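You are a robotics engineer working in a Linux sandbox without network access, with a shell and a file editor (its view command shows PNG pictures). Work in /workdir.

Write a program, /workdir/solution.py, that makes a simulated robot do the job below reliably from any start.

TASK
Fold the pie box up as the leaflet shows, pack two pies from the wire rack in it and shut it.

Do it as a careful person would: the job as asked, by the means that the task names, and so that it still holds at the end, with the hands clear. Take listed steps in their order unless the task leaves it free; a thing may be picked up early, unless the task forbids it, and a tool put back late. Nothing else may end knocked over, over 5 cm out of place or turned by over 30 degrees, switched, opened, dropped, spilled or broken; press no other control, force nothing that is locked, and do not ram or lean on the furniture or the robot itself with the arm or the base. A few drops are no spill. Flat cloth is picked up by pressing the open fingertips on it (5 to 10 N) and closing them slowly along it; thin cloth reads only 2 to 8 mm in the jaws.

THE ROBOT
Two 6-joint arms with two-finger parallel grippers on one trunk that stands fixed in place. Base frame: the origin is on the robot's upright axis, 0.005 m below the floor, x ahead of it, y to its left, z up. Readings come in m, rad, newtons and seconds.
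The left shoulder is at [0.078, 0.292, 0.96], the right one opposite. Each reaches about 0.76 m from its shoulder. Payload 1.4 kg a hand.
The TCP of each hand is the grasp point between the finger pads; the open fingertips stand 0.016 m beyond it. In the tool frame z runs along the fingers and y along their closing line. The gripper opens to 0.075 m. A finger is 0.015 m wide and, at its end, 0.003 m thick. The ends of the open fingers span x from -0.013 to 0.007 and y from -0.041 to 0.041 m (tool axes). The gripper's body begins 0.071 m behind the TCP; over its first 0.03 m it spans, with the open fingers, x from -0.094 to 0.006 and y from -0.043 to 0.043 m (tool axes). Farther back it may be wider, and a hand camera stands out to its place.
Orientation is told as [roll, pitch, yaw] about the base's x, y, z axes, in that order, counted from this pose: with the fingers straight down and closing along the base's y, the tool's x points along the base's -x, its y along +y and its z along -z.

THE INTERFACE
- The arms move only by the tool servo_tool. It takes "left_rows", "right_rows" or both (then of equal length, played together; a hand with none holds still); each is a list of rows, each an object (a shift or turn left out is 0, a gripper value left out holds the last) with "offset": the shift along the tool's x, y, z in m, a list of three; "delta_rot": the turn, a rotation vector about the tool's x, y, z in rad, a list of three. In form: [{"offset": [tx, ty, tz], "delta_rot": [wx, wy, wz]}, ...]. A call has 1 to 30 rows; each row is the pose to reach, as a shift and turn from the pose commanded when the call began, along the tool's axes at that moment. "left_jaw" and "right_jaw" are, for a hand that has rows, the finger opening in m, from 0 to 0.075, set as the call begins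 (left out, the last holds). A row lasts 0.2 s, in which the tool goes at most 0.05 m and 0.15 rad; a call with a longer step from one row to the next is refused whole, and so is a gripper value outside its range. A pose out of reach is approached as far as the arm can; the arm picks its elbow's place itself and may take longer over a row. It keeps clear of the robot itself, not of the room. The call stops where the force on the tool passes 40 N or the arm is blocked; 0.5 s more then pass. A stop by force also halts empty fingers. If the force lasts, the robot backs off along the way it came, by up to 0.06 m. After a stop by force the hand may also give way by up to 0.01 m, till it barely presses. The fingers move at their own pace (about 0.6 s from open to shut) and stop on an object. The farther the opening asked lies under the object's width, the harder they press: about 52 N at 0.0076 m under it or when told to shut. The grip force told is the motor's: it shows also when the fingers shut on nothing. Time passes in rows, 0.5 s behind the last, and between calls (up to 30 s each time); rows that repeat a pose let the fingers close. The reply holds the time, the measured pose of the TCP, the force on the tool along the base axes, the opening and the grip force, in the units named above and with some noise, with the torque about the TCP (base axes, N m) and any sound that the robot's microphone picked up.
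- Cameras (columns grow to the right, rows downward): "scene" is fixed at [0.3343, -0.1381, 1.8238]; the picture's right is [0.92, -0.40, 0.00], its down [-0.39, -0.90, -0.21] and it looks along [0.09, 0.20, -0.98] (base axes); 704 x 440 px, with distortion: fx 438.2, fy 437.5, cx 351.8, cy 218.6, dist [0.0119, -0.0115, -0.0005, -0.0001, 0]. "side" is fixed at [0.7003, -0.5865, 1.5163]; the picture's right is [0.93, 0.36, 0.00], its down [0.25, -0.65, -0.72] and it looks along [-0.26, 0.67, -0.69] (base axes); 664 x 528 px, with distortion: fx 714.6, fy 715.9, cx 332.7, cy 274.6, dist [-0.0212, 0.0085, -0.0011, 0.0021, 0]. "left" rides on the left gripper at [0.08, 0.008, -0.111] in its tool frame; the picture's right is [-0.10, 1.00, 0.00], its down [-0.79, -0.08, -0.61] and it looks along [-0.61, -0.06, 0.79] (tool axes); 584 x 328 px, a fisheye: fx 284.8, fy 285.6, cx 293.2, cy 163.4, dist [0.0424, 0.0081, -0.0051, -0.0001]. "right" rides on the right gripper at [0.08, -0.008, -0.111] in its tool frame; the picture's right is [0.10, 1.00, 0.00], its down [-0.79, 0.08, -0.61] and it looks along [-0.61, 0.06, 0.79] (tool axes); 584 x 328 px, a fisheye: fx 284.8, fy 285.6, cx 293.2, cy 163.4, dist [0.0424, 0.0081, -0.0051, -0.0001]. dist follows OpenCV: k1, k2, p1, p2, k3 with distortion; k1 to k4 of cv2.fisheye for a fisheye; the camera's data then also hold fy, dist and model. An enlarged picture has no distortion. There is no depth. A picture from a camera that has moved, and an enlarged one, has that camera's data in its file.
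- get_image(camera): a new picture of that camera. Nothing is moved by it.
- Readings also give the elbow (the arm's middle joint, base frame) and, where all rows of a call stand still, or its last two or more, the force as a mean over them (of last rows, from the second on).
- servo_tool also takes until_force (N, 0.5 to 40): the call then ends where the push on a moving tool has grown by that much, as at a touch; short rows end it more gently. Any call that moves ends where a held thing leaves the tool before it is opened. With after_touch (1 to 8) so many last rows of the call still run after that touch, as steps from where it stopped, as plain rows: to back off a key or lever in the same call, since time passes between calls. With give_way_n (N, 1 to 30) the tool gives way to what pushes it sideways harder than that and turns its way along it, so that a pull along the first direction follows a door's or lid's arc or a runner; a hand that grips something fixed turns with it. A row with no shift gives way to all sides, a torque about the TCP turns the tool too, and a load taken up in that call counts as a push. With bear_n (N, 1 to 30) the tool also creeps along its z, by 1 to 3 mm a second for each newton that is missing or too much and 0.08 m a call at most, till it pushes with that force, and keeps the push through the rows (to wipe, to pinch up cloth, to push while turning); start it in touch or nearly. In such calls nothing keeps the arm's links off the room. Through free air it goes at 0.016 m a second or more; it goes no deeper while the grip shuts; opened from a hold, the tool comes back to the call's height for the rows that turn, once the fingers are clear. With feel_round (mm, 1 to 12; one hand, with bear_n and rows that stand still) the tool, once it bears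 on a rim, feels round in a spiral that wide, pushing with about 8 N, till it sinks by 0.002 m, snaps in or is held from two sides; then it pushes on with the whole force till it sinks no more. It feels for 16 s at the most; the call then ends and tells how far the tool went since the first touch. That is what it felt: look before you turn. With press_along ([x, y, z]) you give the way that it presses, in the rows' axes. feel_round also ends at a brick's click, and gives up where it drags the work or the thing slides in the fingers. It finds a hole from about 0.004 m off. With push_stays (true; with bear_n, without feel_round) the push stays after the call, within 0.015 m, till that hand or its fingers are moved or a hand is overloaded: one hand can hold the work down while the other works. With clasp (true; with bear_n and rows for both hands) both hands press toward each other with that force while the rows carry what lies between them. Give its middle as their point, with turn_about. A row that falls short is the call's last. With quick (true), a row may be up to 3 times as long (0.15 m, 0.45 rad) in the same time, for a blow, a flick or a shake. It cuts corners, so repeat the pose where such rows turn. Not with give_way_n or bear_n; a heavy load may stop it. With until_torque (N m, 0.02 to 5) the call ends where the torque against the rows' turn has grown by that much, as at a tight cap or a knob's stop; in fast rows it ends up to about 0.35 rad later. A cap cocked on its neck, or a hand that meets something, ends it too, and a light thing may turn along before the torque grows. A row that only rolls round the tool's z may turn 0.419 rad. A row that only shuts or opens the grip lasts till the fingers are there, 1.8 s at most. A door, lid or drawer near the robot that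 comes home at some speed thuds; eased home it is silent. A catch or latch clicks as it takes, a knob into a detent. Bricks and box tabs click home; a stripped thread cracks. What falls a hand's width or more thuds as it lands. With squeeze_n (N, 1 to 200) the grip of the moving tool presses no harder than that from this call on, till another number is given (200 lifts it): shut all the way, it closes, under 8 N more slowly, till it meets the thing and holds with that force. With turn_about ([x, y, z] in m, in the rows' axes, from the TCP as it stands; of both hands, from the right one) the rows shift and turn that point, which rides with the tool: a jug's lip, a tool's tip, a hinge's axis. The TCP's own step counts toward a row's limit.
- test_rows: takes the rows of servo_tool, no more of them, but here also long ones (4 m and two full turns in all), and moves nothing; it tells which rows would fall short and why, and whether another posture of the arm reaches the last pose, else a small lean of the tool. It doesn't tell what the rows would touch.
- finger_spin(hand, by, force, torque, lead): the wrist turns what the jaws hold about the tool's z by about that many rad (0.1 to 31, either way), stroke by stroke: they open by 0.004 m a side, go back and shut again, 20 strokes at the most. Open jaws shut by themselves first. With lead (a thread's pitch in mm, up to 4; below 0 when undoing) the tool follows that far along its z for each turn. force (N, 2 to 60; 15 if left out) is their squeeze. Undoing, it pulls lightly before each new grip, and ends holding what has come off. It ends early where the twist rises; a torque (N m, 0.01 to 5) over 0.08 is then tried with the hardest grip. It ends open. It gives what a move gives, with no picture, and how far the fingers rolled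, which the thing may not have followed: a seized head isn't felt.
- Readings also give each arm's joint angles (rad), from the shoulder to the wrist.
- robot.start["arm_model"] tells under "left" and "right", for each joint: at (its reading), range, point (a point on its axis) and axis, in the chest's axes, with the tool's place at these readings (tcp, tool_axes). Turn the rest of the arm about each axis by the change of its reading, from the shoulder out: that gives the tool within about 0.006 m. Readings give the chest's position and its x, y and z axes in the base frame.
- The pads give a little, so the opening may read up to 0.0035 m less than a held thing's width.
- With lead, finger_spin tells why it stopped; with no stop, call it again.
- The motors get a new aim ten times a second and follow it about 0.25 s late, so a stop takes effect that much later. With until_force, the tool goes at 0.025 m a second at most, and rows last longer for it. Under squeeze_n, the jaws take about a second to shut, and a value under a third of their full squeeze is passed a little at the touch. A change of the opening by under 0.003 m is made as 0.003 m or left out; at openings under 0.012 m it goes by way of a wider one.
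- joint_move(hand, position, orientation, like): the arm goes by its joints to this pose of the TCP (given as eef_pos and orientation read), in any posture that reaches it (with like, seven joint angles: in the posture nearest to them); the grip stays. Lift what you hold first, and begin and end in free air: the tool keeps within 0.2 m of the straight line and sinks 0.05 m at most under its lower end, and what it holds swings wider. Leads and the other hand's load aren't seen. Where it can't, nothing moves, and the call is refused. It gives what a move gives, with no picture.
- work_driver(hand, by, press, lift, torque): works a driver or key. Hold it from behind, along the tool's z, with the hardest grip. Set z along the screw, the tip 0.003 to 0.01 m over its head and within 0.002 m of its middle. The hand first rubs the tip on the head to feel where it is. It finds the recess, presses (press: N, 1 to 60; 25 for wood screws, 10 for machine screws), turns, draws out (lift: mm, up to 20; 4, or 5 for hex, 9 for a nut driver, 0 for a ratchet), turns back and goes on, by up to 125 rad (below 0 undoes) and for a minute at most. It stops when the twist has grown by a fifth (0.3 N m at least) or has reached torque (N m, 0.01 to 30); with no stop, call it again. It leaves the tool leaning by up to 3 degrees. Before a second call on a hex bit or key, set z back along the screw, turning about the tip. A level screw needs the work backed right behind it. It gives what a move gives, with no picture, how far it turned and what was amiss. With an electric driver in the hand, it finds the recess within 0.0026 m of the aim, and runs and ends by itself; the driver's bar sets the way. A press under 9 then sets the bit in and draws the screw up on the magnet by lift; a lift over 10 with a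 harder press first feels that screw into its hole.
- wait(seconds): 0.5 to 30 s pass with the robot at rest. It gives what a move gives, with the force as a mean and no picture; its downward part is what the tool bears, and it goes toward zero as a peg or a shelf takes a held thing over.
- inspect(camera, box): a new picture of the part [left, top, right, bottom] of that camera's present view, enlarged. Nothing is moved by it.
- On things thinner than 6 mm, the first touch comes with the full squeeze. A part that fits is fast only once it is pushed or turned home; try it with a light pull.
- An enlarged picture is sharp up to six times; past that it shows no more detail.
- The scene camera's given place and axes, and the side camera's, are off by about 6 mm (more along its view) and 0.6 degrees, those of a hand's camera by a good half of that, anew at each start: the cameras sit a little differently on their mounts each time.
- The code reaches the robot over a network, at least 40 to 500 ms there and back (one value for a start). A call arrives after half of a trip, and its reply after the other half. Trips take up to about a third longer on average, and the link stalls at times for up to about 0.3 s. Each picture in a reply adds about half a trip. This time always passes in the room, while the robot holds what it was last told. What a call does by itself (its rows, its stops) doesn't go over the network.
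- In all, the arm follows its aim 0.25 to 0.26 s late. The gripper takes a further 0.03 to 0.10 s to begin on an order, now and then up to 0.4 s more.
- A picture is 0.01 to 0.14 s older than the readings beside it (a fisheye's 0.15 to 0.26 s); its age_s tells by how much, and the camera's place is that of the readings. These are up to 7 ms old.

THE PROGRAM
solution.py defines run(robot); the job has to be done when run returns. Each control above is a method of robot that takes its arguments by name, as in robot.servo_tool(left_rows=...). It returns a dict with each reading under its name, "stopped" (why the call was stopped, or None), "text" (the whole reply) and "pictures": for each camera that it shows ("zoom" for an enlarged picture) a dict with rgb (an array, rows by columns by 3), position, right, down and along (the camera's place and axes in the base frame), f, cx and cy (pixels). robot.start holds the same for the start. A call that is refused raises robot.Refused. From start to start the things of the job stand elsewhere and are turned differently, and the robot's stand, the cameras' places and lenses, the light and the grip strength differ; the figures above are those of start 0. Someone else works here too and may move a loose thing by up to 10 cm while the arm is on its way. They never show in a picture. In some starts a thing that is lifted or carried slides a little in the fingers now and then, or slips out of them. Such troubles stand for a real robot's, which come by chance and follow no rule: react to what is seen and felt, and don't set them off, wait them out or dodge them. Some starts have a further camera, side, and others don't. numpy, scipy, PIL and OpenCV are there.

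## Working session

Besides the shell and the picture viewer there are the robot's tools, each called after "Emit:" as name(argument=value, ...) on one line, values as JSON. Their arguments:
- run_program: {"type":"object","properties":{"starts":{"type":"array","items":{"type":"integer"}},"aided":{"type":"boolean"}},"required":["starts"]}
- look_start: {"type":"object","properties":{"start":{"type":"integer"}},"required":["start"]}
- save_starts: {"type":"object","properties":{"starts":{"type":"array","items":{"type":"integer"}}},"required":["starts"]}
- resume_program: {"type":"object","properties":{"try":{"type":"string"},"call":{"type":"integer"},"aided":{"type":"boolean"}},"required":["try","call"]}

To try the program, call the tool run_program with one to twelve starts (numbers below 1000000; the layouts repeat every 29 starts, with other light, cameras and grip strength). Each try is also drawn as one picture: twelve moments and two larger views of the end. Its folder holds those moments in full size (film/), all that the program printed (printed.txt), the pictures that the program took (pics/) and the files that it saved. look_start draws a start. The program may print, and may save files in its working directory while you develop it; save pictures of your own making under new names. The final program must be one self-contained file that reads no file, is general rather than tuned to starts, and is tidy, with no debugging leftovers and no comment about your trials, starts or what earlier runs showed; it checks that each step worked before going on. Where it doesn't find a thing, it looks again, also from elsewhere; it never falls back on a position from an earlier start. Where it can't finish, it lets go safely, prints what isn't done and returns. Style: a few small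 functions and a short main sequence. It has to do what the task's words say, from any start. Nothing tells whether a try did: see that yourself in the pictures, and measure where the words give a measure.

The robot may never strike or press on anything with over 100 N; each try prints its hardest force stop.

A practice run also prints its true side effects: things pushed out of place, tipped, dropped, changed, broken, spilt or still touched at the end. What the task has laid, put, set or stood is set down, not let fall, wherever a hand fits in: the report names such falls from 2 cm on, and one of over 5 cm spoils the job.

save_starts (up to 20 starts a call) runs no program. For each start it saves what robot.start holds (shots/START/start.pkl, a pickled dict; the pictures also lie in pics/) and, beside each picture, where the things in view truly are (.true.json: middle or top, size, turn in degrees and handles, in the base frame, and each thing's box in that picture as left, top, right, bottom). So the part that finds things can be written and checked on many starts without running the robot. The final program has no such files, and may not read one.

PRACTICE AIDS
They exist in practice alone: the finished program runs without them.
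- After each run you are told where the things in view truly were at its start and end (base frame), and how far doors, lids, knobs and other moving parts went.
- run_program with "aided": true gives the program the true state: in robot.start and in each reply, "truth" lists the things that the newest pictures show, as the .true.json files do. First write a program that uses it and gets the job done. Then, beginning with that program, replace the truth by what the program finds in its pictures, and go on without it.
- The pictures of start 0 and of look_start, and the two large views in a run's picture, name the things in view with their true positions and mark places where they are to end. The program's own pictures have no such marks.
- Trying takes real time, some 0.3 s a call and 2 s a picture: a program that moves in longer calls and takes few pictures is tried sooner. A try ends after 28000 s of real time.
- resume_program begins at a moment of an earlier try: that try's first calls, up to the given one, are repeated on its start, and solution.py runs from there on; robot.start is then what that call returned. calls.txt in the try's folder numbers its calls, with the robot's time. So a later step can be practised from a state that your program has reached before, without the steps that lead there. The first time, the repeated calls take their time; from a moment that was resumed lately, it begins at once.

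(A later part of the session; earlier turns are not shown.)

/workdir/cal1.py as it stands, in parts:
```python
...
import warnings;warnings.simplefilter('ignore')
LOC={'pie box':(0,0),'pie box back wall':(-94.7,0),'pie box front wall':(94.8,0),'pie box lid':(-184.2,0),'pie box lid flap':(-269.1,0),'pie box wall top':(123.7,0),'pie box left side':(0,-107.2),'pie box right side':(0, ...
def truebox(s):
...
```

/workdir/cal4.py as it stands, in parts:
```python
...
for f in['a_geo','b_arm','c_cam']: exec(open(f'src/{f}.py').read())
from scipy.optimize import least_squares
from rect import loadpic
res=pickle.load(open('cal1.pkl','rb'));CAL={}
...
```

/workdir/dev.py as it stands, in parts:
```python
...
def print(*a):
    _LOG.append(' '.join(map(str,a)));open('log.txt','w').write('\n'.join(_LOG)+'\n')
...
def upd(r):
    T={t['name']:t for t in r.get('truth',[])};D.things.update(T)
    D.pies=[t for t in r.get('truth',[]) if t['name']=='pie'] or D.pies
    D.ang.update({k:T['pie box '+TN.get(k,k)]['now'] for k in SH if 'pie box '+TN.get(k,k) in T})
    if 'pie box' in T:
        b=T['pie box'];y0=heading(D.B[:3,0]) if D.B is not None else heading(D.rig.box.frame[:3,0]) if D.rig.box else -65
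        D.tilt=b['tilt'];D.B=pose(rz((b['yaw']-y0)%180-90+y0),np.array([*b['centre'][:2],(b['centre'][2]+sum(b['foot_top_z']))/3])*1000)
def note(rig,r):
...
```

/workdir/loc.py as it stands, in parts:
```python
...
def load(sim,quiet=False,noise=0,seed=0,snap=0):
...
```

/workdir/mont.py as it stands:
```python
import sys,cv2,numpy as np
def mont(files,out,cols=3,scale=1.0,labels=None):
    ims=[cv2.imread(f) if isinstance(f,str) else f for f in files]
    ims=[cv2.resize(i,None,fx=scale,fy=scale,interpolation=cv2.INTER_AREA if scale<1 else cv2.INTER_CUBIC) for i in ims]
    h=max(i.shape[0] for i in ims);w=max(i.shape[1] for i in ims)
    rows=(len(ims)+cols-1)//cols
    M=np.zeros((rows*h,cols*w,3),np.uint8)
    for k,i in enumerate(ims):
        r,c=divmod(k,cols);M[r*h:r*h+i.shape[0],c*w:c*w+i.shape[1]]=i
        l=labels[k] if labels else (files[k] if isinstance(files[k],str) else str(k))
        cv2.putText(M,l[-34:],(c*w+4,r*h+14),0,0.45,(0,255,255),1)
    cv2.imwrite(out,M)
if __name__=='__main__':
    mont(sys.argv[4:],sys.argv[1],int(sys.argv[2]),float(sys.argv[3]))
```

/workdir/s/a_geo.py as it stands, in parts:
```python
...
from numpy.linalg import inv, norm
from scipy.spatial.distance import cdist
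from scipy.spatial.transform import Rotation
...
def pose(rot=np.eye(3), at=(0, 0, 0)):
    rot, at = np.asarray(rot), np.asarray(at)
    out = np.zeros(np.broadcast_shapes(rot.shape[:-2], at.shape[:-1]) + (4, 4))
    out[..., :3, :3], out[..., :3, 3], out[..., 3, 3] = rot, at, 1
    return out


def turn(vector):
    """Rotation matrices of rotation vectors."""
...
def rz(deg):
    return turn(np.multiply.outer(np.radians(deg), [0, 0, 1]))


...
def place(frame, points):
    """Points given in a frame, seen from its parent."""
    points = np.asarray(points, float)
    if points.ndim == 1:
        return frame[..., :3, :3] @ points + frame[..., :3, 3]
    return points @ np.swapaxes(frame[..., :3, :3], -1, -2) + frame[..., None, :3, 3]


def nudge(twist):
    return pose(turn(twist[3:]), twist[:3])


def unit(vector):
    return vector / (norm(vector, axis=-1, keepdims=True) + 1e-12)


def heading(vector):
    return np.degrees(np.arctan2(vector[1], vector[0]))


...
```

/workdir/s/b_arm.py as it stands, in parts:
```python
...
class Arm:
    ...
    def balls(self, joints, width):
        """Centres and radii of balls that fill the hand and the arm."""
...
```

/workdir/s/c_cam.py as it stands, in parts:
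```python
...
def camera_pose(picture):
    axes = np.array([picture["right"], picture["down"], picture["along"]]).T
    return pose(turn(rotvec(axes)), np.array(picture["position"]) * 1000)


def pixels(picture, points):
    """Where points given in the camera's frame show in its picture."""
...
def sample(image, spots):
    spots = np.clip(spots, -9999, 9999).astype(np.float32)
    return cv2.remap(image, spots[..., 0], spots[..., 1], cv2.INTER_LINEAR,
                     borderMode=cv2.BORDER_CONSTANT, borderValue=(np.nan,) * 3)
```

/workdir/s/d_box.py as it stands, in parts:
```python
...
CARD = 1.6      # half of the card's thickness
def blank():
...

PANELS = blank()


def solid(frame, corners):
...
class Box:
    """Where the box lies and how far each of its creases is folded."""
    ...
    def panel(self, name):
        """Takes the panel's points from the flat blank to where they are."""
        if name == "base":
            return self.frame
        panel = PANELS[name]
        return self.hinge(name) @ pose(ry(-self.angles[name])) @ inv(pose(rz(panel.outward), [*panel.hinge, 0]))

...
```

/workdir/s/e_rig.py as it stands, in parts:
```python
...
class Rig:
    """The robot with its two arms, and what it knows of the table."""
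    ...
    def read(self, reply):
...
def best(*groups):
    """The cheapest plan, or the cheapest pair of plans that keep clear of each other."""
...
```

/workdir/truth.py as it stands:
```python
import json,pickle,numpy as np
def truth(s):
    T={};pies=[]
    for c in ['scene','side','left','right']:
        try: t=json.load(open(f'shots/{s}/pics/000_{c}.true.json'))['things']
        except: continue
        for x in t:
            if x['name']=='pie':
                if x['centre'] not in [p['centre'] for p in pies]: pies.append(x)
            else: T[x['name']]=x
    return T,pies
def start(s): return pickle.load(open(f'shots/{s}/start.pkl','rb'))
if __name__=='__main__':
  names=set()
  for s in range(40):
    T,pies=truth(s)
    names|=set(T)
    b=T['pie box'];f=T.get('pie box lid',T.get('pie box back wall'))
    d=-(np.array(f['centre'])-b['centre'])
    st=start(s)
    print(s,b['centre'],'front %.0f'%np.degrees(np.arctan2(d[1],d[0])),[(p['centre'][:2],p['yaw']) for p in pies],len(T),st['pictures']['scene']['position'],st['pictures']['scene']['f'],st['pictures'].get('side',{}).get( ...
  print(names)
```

View /workdir/v/a.jpg

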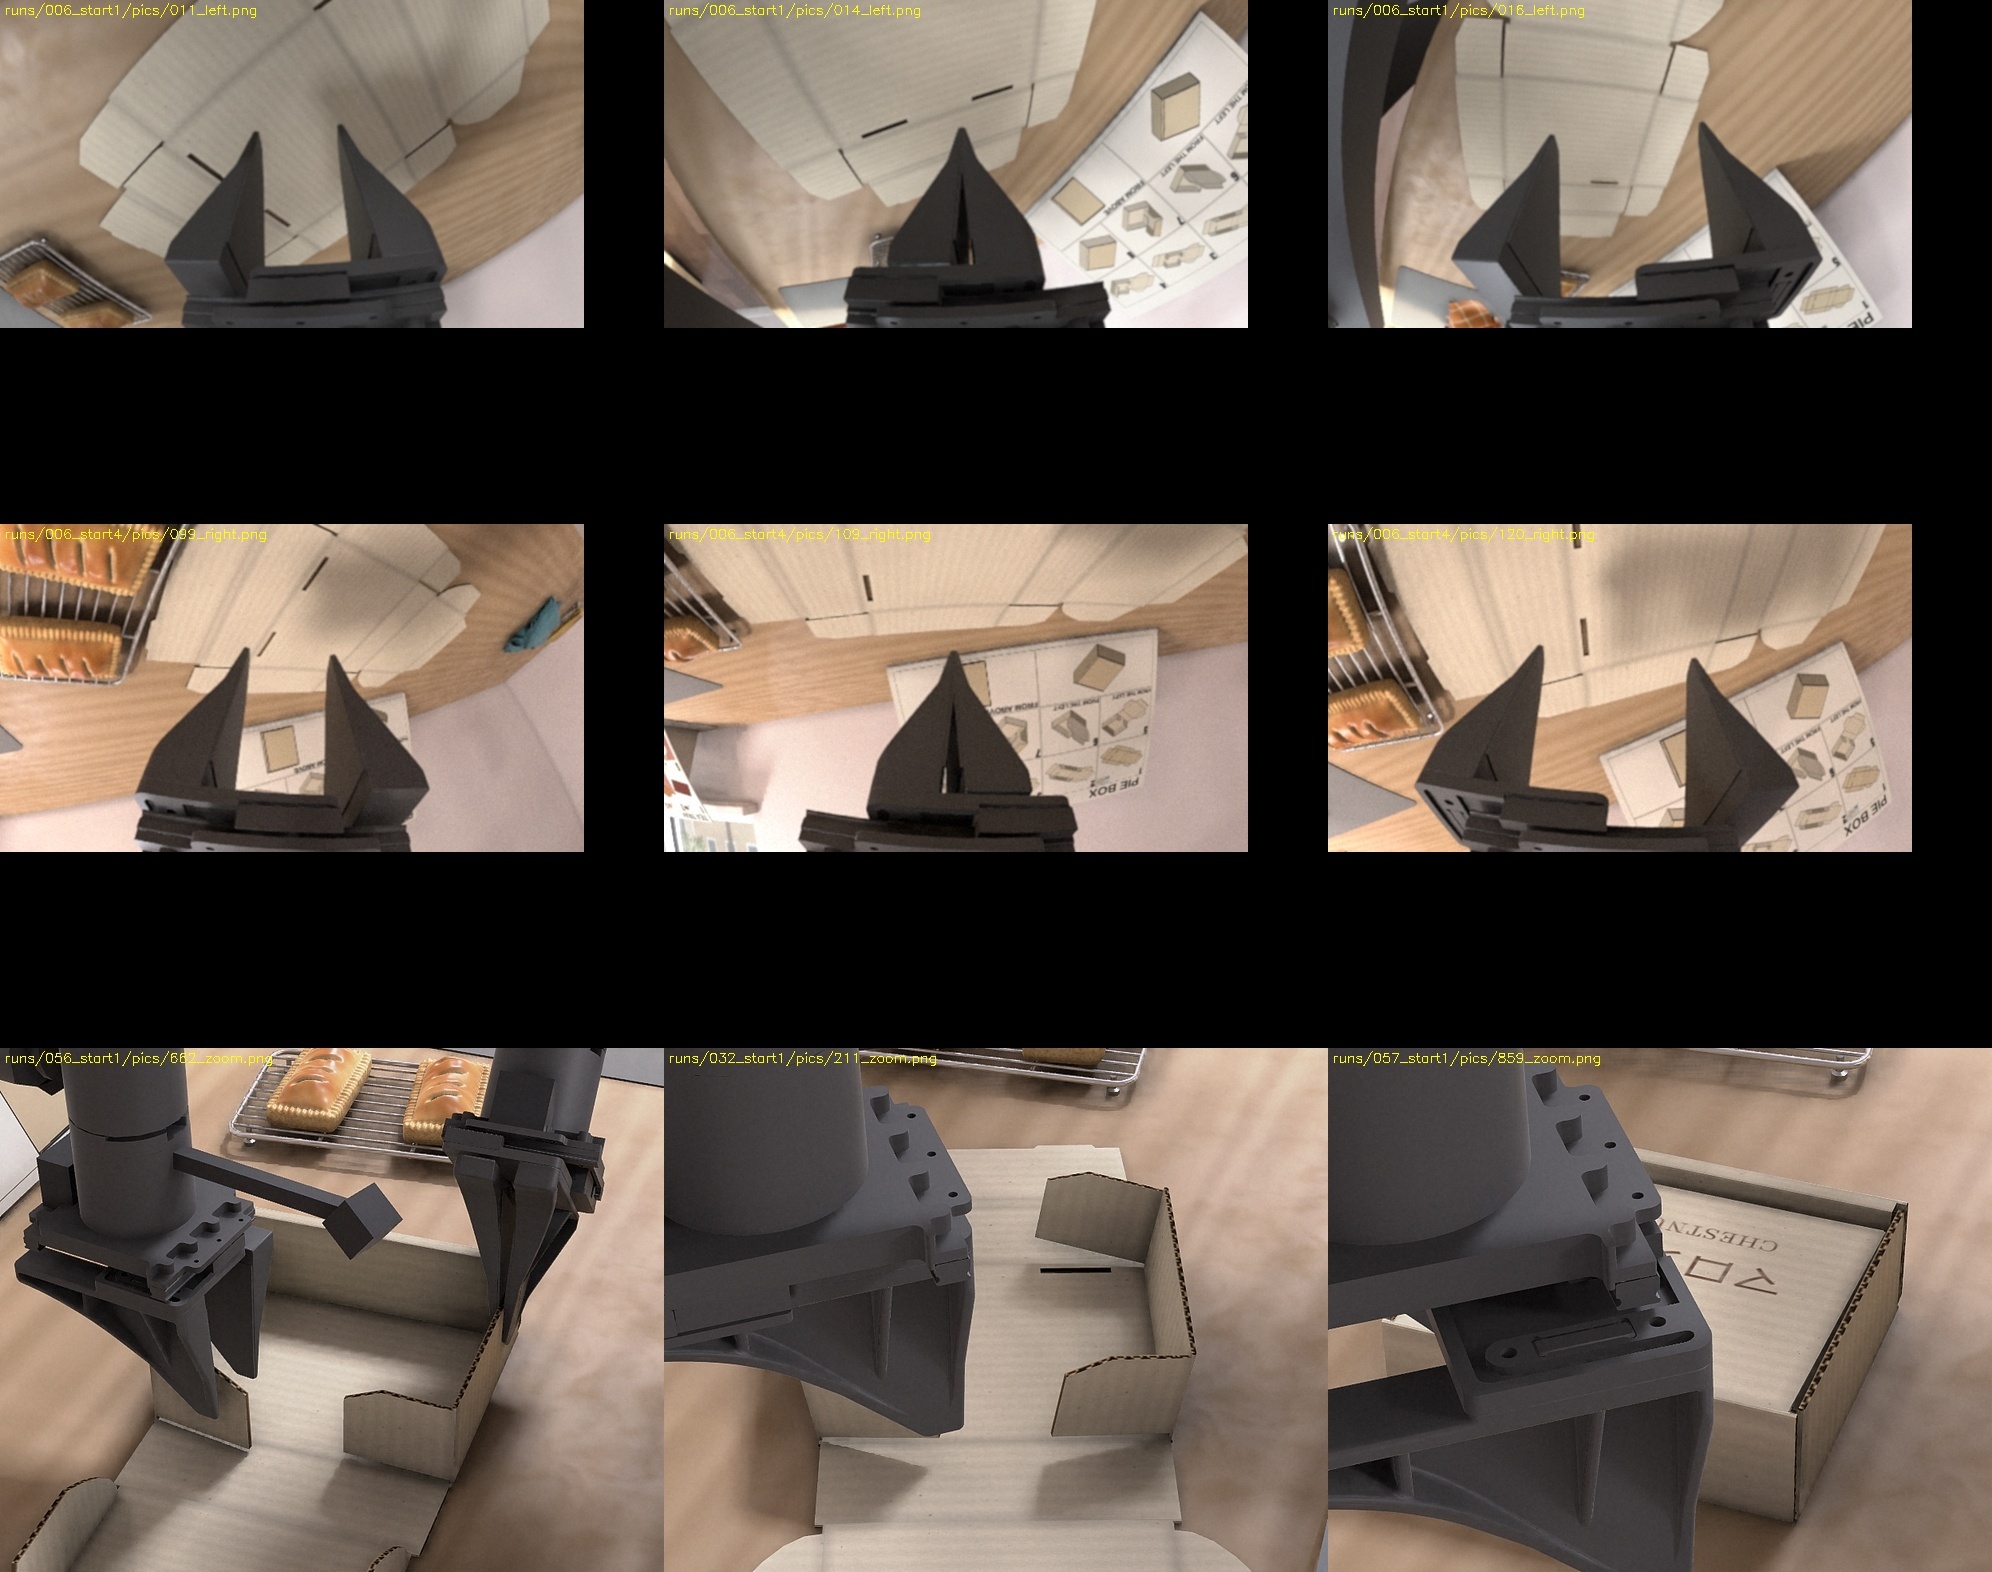

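```bash
cd /workdir && python3 - <<'E'
import re
s=open('s/d_box.py').read()
s=s.replace('''PANELS = blank()

''','''def rim(outline, spacing=7):
    """Points along an outline, and its direction at each, counterclockwise."""
    corners = np.c_[outline, np.zeros(len(outline))][::int(np.sign(cv2.contourArea(np.float32(outline), True)))]
    return np.array([(a + (b - a) * part, unit(b - a)) for a, b in zip(corners, np.roll(corners, -1, 0))
                     for part in np.linspace(0, 1, 2 * round(norm(b - a) / spacing) + 1)[1::2]])


def cut_edges(panels):
    """For each panel the rim of both faces where no other panel joins it."""
    def free(point, along):
        beside = (point + 1.5 * np.cross(along, [0, 0, 1]))[:2]
        return all(cv2.pointPolygonTest(np.float32(panel.outline), beside, False) < 0 for panel in panels.values())
    edges = {name: np.array([(point + [0, 0, face * CARD], along * face, [0, 0, face]) for point, along in rim(panel.outline)
                             if free(point, along) for face in (1, -1)]) for name, panel in panels.items()}
    return {name: edge for name, edge in edges.items() if len(edge)}


PANELS = blank()
EDGES = cut_edges(PANELS)

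''')
s=s.rstrip('\n')+'''

    def edges(self):
        """Points on the cut edges, each with the edge's direction and the normal of its face."""
        parts = [np.einsum("...ij,nkj->...nki", self.panel(name)[..., :3, :], np.dstack([edge, np.tile([1, 0, 0], (len(edge), 1))]))
                 for name, edge in EDGES.items()]
        batch = np.broadcast_shapes(*(part.shape[:-3] for part in parts))
        return np.concatenate([np.broadcast_to(part, batch + part.shape[-3:]) for part in parts], -3)


'''
open('s/d_box.py','w').write(s)
E
cat > s/f_see.py <<'E'
# ---------------------------------------------------------------- seeing

Marks = namedtuple("Marks", "index spots normals")      # edge points, where they show, and the way across the edge there


def grid(*ranges):
    return np.stack(np.meshgrid(*ranges), -1).reshape(-1, len(ranges))


def adjust(misfit, spread):
    """The values, of about this spread, that make the misfits least; gross misfits count little."""
    def costs(values):
        errors = misfit(values * spread)
        return np.r_[errors / (1 + errors ** 2) ** 0.35, values]
    return least_squares(costs, np.zeros(len(spread)), ftol=1e-4, max_nfev=30).x * spread


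class View:
    """A picture and where it was taken from."""

    def __init__(self, picture, camera):
        self.picture, self.camera = picture, camera
        self.shade = np.log(cv2.GaussianBlur(picture["rgb"].astype(np.float32), (0, 0), 0.7) + 8)

    def spots(self, points):
        return pixels(self.picture, place(inv(self.camera), points))

    def across(self, edges):
        """Where edge points show, and the step of a millimetre out of their faces, in pixels."""
        spots = self.spots(edges[..., 0, :])
        along = unit(self.spots(edges[..., 0, :] + edges[..., 1, :]) - spots)
        scale = self.picture["f"] / norm(edges[..., 0, :] - self.camera[:3, 3], axis=-1, keepdims=True)
        return spots, along[..., ::-1] * [-1, 1] * scale

    def pale(self, edges, reach):
        """How well each of a batch of outlines parts pale card from warm wood."""
        spots, out = self.across(edges)
        step = sample(self.shade, spots - reach * out) - sample(self.shade, spots + reach * out)
        return np.nansum(np.clip(np.minimum(step[..., 2], step[..., 2] - step[..., 0]), 0, 0.15) * (step[..., 2] < 1), -1)

    def marks(self, edges, shown, reach):
        """The sharpest drop in blue near each shown edge point."""
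        index = np.flatnonzero(shown)
        spots, out = self.across(edges[index])
        normals, ways = unit(out), np.arange(-reach - 1.5, reach + 1.6, 0.25)
        blue = sample(self.shade, spots[:, None] + normals[:, None] * ways[:, None])[..., 2]
        drop = np.nan_to_num(np.exp(blue[:, :-8]) - np.exp(blue[:, 8:])) / np.exp(blue.max(1, keepdims=True))
        peak = drop.argmax(1)
        good = (drop.max(1) > 0.07) & (peak > 0) & (peak < drop.shape[1] - 1)
        return Marks(index[good], (spots + normals * ways[peak + 4, None])[good], normals[good])

    def misfit(self, marks, points):
        return ((self.spots(points[marks.index]) - marks.spots) * marks.normals).sum(-1)


def search_blank(views):
    """The place within the arms' reach where the pictures show the outline of the flat blank best."""
    edges = Box(pose()).edges()[::6]

    def scores(frames, reach):
        return sum(view.pale(moved(frames, edges), reach) for view in views)
    places = grid(np.arange(220, 700, 12), np.arange(-350, 450, 12), [730])
    frames = np.array([batch[scores(batch, 9).argmax()] for batch in (pose(rz(angle), places) for angle in range(0, 360, 4))])
    for reach in (8, 4, 2):
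        frame = frames[scores(frames, reach).argmax()]
        steps = grid(*[np.arange(-4, 5)] * 3, np.arange(-3, 4)) * reach / 2
        frames = pose(rz(steps[:, 3] / 4) @ frame[:3, :3], frame[:3, 3] + steps[:, :3] * [1, 1, 2])
    return frames[scores(frames, 2).argmax()], scores(frames, 3).max() / len(edges) / len(views)


E
python3 - <<'E'
s=open('/workdir/s/a_geo.py').read()
s=s.replace('from scipy.spatial.distance','from scipy.optimize import least_squares\nfrom scipy.spatial.distance')
s=s.replace('''def nudge(twist):
    return pose(turn(twist[3:]), twist[:3])
''','''def moved(frame, edges):
    """Like place, for points that each come with two directions."""
    out = (edges.reshape(-1, 3) @ np.swapaxes(frame[..., :3, :3], -1, -2)).reshape(frame.shape[:-2] + edges.shape)
    out[..., 0, :] += frame[..., None, :3, 3]
    return out


def nudge(twist):
    return pose(turn(twist[3:]), twist[:3])
''')
open('/workdir/s/a_geo.py','w').write(s)
s=open('/workdir/s/d_box.py').read()
a=s.index('        parts = [np.einsum');b=s.index('        batch = np')
s=s[:a]+'        parts = [moved(self.panel(name), edge) for name, edge in EDGES.items()]\n'+s[b:]
open('/workdir/s/d_box.py','w').write(s)
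E
cat > S.py <<'E'
import glob,time,pickle,json,sys,os
os.environ.setdefault('OMP_NUM_THREADS','1');os.environ.setdefault('OPENBLAS_NUM_THREADS','1')
from truth import truth,start
from mont import mont
def rep(*a,**k): pass
def note(*a,**k): pass
for f in sorted(glob.glob('/workdir/s/[a-z]_*.py')): exec(compile(open(f).read(),f,'exec'))
np.set_printoptions(precision=2,suppress=True,linewidth=200)
LOC={'pie box':(0,0),'pie box back wall':(-94.7,0),'pie box front wall':(94.8,0),'pie box lid':(-184.2,0),'pie box lid flap':(-269.1,0),'pie box wall top':(123.7,0),'pie box left side':(0,-107.2),'pie box right side':(0,107.2),'pie box left lid wing':(-187.2,-96.2),'pie box right lid wing':(-187.2,96.2),'pie box left back ear':(-94.2,-107.1),'pie box right back ear':(-94.2,107.1),'pie box left front ear':(95.1,-106.8),'pie box right front ear':(95.1,106.8),'pie box inner wall':(151.8,0)}
def flatbox(T):
    n=[k for k in LOC if k in T]
    a=np.array([complex(*LOC[k]) for k in n]);b=np.array([complex(*T[k]['centre'][:2]) for k in n])*1000
    r=np.sum((b-b.mean())*np.conj(a-a.mean()));r/=abs(r);o=b.mean()-r*a.mean()
    return pose(rz(np.degrees(np.angle(r))),[o.real,o.imag,(T['pie box']['centre'][2]+sum(T['pie box']['foot_top_z']))/3*1000])
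def truebox(s): return flatbox(truth(s)[0])
def diff(A,B): d=inv(A)@B;return np.r_[d[:3,3],heading(d[:3,0])]
def loadpic(f):
    c=json.load(open(f.replace('.png','.json')));c['rgb']=cv2.imread(f)[...,::-1].copy();return c
E
cat > x.py <<'E'
from S import *
from multiprocessing import Pool
def one(s):
    st=start(s);t=time.time()
    V=[View(st['pictures'][c],camera_pose(st['pictures'][c])) for c in('scene','side')]
    F,q=search_blank(V);return s,diff(truebox(s),F),round(q,3),round(time.time()-t)
print(len(Box(pose()).edges()),{k:len(v) for k,v in EDGES.items()})
for r in Pool(2).imap(one,range(0,40,2)): print(*r)
E
python3 x.py
```

```text
558 {'front wall': 32, 'wall top': 4, 'inner wall': 72, 'back wall': 32, 'lid': 12, 'flap': 58, 'left side': 38, 'left wing': 48, 'left front ear': 44, 'left back ear': 44, 'right side': 38, 'right wing': 48, 'right front ear': 44, 'right back ear': 44}
0 [ 0.2  -0.6   3.33 -0.26] 0.087 11
2 [13.05 -1.78  5.67 -0.04] 0.067 12
4 [ 5.88 -1.02  2.67  0.23] 0.076 11
6 [ 0.52  3.39 -3.33 -0.4 ] 0.103 11
8 [ 5.58 -2.98 12.67 -0.03] 0.117 11
10 [ 4.58  7.69  9.33 -0.16] 0.062 11
12 [ 0.13 -5.99 20.67  0.12] 0.077 12
14 [ 7.72 -5.93 10.33  0.  ] 0.123 12
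16 [-1.73  2.34 15.67  0.23] 0.091 11
18 [11.76 -7.68 12.33 -0.31] 0.081 11
20 [ 0.44  2.23 -8.33  0.09] 0.09 11
22 [13.61 -4.92 13.67 -0.35] 0.06 11
24 [ 0.29 -4.75  4.33 -0.19] 0.089 12
26 [ 3.46 -7.94  1.67  0.41] 0.076 12
28 [ 0.64  3.21 16.33  0.06] 0.055 10
30 [ 4.68  1.67 12.67 -0.03] 0.101 12
32 [ 7.59 -4.94 12.67  0.35] 0.074 11
34 [ 5.56 -0.23 -1.33  0.57] 0.09 11
36 [ 0.59 -2.07  0.67 -0.19] 0.078 11
38 [-0.17  1.97  8.33  0.17] 0.104 11
```

```bash
cd /workdir && python3 - <<'E'
s=open('s/f_see.py').read()
a=s.index('    def pale(');b=s.index('    def marks(')
s=s[:a]+'''    def contrast(self, edges, tints, reach):
        """For each of a batch of outlines, the share of it where both tints are stronger inside than outside."""
        spots, out = self.across(edges)
        step = (sample(self.shade, spots - reach * out) - sample(self.shade, spots + reach * out)) @ np.transpose(tints)
        return np.nan_to_num(np.clip(step.min(-1) / 0.2, 0, 1), nan=0.2).mean(-1)

'''+s[b:]
s=s.replace('''    def __init__(self, picture, camera):
        self.picture, self.camera = picture, camera
        self.shade = np.log(cv2.GaussianBlur(picture["rgb"].astype(np.float32), (0, 0), 0.7) + 8)
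''','''    def __init__(self, picture, camera, centres, radii):
        self.picture, self.camera = picture, camera
        self.shade = np.log(cv2.GaussianBlur(picture["rgb"].astype(np.float32), (0, 0), 0.7) + 8)
        for centre, radius in zip(place(inv(camera), centres), radii):
            if centre[2] > 0.3 * norm(centre) and norm(centre) > 1.5 * radius:
                cv2.circle(self.shade, np.int32(pixels(picture, centre)), int(picture["f"] * radius / norm(centre)), (np.nan,) * 3, -1)
''').replace('"""A picture and where it was taken from."""','"""A picture and where it was taken from; the balls that fill the robot are blotted out."""')
a=s.index('def search_blank')
s=s[:a]+'''def search(views, edges, tints, batches, reach, rise=0):
    """The frame, among batches of them and then round the best, in which an outline shows best, and how well."""
    def scores(frames):
        return np.mean([view.contrast(moved(frames, edges), tints, reach) for view in views], 0)
    frames = np.array([batch[scores(batch).argmax()] for batch in batches])
    for reach in (reach, reach / 2, reach / 3):
        frame = frames[scores(frames).argmax()]
        steps = grid(*[range(-3, 4)] * 3, range(-rise, rise + 1)) * reach / 2
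        frames = pose(turn(steps[:, :1] * [0, 0, 1 / norm(edges[:, 0], axis=1).max()]) @ frame[:3, :3], frame[:3, 3] + steps[:, 1:])
    return frames[scores(frames).argmax()], scores(frames).max()


def oblong(length, width):
    return np.multiply([(-1, -1), (1, -1), (1, 1), (-1, 1)], (length / 2, width / 2))


def straight(length):
    """An edge along y, with its thing on the high side of x."""
    return np.array([((0, y, 0), (0, -1, 0)) for y in np.linspace(-length / 2, length / 2, 50)])


def find_blank(views):
    places = grid(range(220, 700, 12), range(-350, 450, 12), [TABLE_HEIGHT])
    return search(views, Box(pose()).edges()[::8], PALE, (pose(rz(angle), places) for angle in range(0, 360, 4)), 9, rise=5)


def find_brink(views, box):
    """The table's edge between the robot and the box."""
    return search(views, straight(1300), WOODEN, (pose(rz(angle), box[:3, 3]) @ pose(at=grid(range(-450, -60, 8), [0], [0]))
                                                  for angle in range(-70, 71)), 30)


def find_leaflet(views, box, brink):
    """The lower edge of the leaflet that stands behind the box."""
    places = place(pose(brink[:3, :3], box[:3, 3]), grid(range(150, 420, 6), range(-300, 301, 15), [0]))
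    return search(views, rim(np.add(oblong(120, 390), (60, 0)), 10)[np.r_[:12, 51:102]], PALE, (pose(rz(angle) @ brink[:3, :3], places) for angle in range(-30, 31, 2)), 9)


def find_pies(views, height):
    pies = []
    for _ in range(2):
        places = grid(range(220, 850, 8), range(-450, 450, 8), [height])
        for pie, _ in pies:
            places = places[np.abs(norm(places - pie[:3, 3], axis=1) - 120) < 60]
        pies.append(search(views, rim(oblong(*PIE[:2]), 12), BAKED, (pose(rz(angle), places) for angle in range(0, 180, 15)), 9))
    return pies


'''
s=s.replace('''

def grid(''','''# Mixes of the logarithms of red, green and blue that tell a thing from what is round it.
PALE, WOODEN, BAKED = [(0, 0, 1), (-1, 0, 1)], [(0, 0.5, 0), (0, 1, -1)], [(0.5, 0, 0), (0.5, 0, -0.5)]
TABLE_HEIGHT = 735      # of a common table; only the search for the blank begins there
PIE = (50, 94, 27)


def grid(''',1)
open('s/f_see.py','w').write(s)
E
cat >> S.py <<'E'
class R0:
    def __init__(s,st): s.start=st
BEAM=grid([-40,40,115],range(-380,400,60),[880])
def sviews(s,fix=True):
    st=start(s);rig=Rig(R0(st));rig.read(st)
    b=[a.balls(a.joints,a.jaw) for a in rig.arms.values()]+[(BEAM,np.full(len(BEAM),60))]
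    c,r=map(np.concatenate,zip(*b))
    return [View(st['pictures'][k],camera_pose(st['pictures'][k]),c,r) for k in('scene','side')]
def plan_img(V,z,S=4.2):
    X,Y=np.meshgrid(np.arange(920,20,-S),np.arange(720,-600,-S),indexing='ij');P=np.stack([X,Y,0*X+z],-1)
    im=None
    for v in V:
        i=sample(v.shade,v.spots(P));im=i if im is None else np.where(np.isnan(im),i,im)
    im=np.exp(im);im=np.nan_to_num(im*150/np.nanmedian(im[...,0])).clip(0,255).astype(np.uint8)[...,::-1].copy()
    return im,lambda p:np.int32(np.stack([(720-p[...,1])/S,(920-p[...,0])/S],-1))
E
cat > x.py <<'E'
from S import *
from multiprocessing import Pool
def one(s):
    t=time.time();V=sviews(s)
    F,q=find_blank(V);E,qe=find_brink(V,F);L,ql=find_leaflet(V,F,E);P=find_pies(V[:1],F[2,3]+25)
    im,f=plan_img(V,F[2,3])
    for e,c in[(moved(F,Box(pose()).edges()),(255,0,0)),(moved(E,straight(1300)),(0,255,0)),(moved(L,straight(390)),(0,0,255))]+[(moved(p,rim(oblong(50,94))),(255,255,0)) for p,_ in P]:
        for p in f(e[:,0]): cv2.circle(im,p,1,c,-1)
    T,pies=truth(s)
    print(s,diff(truebox(s),F).round(),'%.2f %.2f %.2f'%(q,qe,ql),[(round(float(min(norm(p[:2,3]-np.array(x['centre'][:2])*1000) for x in pies))),round(float(q),2)) for p,q in P],diff(E,L)[[0,3]].round(),diff(E,F)[[0,3]].round(),round(time.time()-t),flush=True)
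    return im,(F,E,L)
R=Pool(2).map(one,range(30));mont([r[0] for r in R],'v/a.jpg',6);pickle.dump([r[1] for r in R],open('lay.pkl','wb'))
E
python3 x.py | sort -n
```

```text
0 [-0.  0.  3. -0.] 0.51 0.38 0.71 [(6, 0.41), (6, 0.44)] [419.   4.] [242. -63.] 13
1 [-5.  4. 12.  1.] 0.50 0.27 0.67 [(14, 0.4), (62, 0.31)] [476.  -1.] [201. -62.] 13
2 [11. -1.  4.  0.] 0.40 0.22 0.50 [(10, 0.42), (11, 0.34)] [451.  -3.] [299. -98.] 13
3 [ 4. -1.  6. -0.] 0.67 0.35 0.72 [(4, 0.46), (10, 0.44)] [367.   2.] [172. -81.] 15
4 [-9. -2.  7. -0.] 0.39 0.43 0.45 [(16, 0.35), (15, 0.44)] [454.  -2.] [ 234. -106.] 13
5 [-6. -4. -7.  0.] 0.56 0.26 0.24 [(151, 0.33), (9, 0.21)] [549.  33.] [309. -55.] 13
6 [ 0.  4. -4. -0.] 0.62 0.45 0.77 [(9, 0.49), (8, 0.5)] [466.   4.] [ 268. -104.] 12
7 [3. 0. 0. 0.] 0.64 0.38 0.74 [(6, 0.5), (6, 0.58)] [454.  11.] [ 194. -100.] 14
8 [ 6. -4. 12.  0.] 0.66 0.33 0.76 [(10, 0.46), (58, 0.18)] [449.   1.] [ 239. -103.] 14
9 [-2. 17.  3. -0.] 0.40 0.28 0.42 [(13, 0.53), (19, 0.58)] [400.   4.] [208. -96.] 14
10 [ 5.  8. 10.  0.] 0.41 0.40 0.47 [(14, 0.48), (12, 0.49)] [472.   4.] [ 261. -113.] 14
11 [3. 6. 4. 0.] 0.63 0.32 0.73 [(8, 0.31), (10, 0.38)] [398.  -1.] [189. -93.] 13
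12 [-0. -7. 16.  0.] 0.43 0.35 0.72 [(10, 0.43), (57, 0.15)] [421.  -9.] [117. -88.] 14
13 [ 3. -0.  5.  0.] 0.53 0.29 0.34 [(0, 0.43), (4, 0.42)] [432.  27.] [291. -82.] 14
14 [ 9. -6. 13. -0.] 0.78 0.42 0.73 [(6, 0.37), (5, 0.3)] [396.  -7.] [237. -93.] 14
15 [-0. -0.  9.  0.] 0.67 0.36 0.62 [(7, 0.29), (10, 0.21)] [428. -12.] [ 148. -113.] 14
16 [-1.  1.  9.  0.] 0.50 0.49 0.55 [(8, 0.43), (9, 0.43)] [445.   7.] [ 196. -100.] 13
17 [3. 1. 4. 1.] 0.47 0.37 0.65 [(9, 0.36), (9, 0.44)] [389.  11.] [230. -79.] 15
18 [11. -8. 12. -0.] 0.51 0.34 0.69 [(14, 0.33), (16, 0.39)] [411.   7.] [232. -72.] 15
19 [-2.  8. -5.  0.] 0.39 0.28 0.44 [(13, 0.46), (14, 0.38)] [428.  32.] [186. -79.] 14
20 [ 0.  3. -6.  0.] 0.49 0.40 0.71 [(4, 0.38), (4, 0.25)] [434.  -2.] [ 224. -119.] 14
21 [-2.  8. 27.  0.] 0.34 0.28 0.48 [(10, 0.37), (5, 0.32)] [571. -10.] [ 383. -122.] 14
22 [14. -7. 14. -1.] 0.41 0.41 0.52 [(16, 0.35), (104, 0.21)] [461.   7.] [242. -65.] 16
23 [  1. -13.  14.  -0.] 0.38 0.36 0.40 [(14, 0.61), (13, 0.4)] [420.   1.] [148. -66.] 14
24 [ 0. -5.  4.  0.] 0.53 0.24 0.60 [(9, 0.42), (11, 0.37)] [409.  -2.] [191. -93.] 14
25 [ 7. -6. 16. -0.] 0.55 0.40 0.70 [(4, 0.49), (2, 0.46)] [439.   6.] [276. -65.] 13
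26 [ 1. -7.  1.  1.] 0.50 0.29 0.46 [(5, 0.41), (3, 0.43)] [389.   7.] [ 146. -110.] 14
27 [ 5. -5. 14. -0.] 0.51 0.41 0.57 [(12, 0.49), (9, 0.53)] [451.  -3.] [184.  45.] 15
28 [-4.  4. 20.  0.] 0.38 0.21 0.45 [(25, 0.43), (27, 0.44)] [454.  13.] [286. -49.] 14
29 [-4.  9. -5.  0.] 0.46 0.40 0.68 [(14, 0.39), (18, 0.33)] [422.   6.] [247. -61.] 14
```

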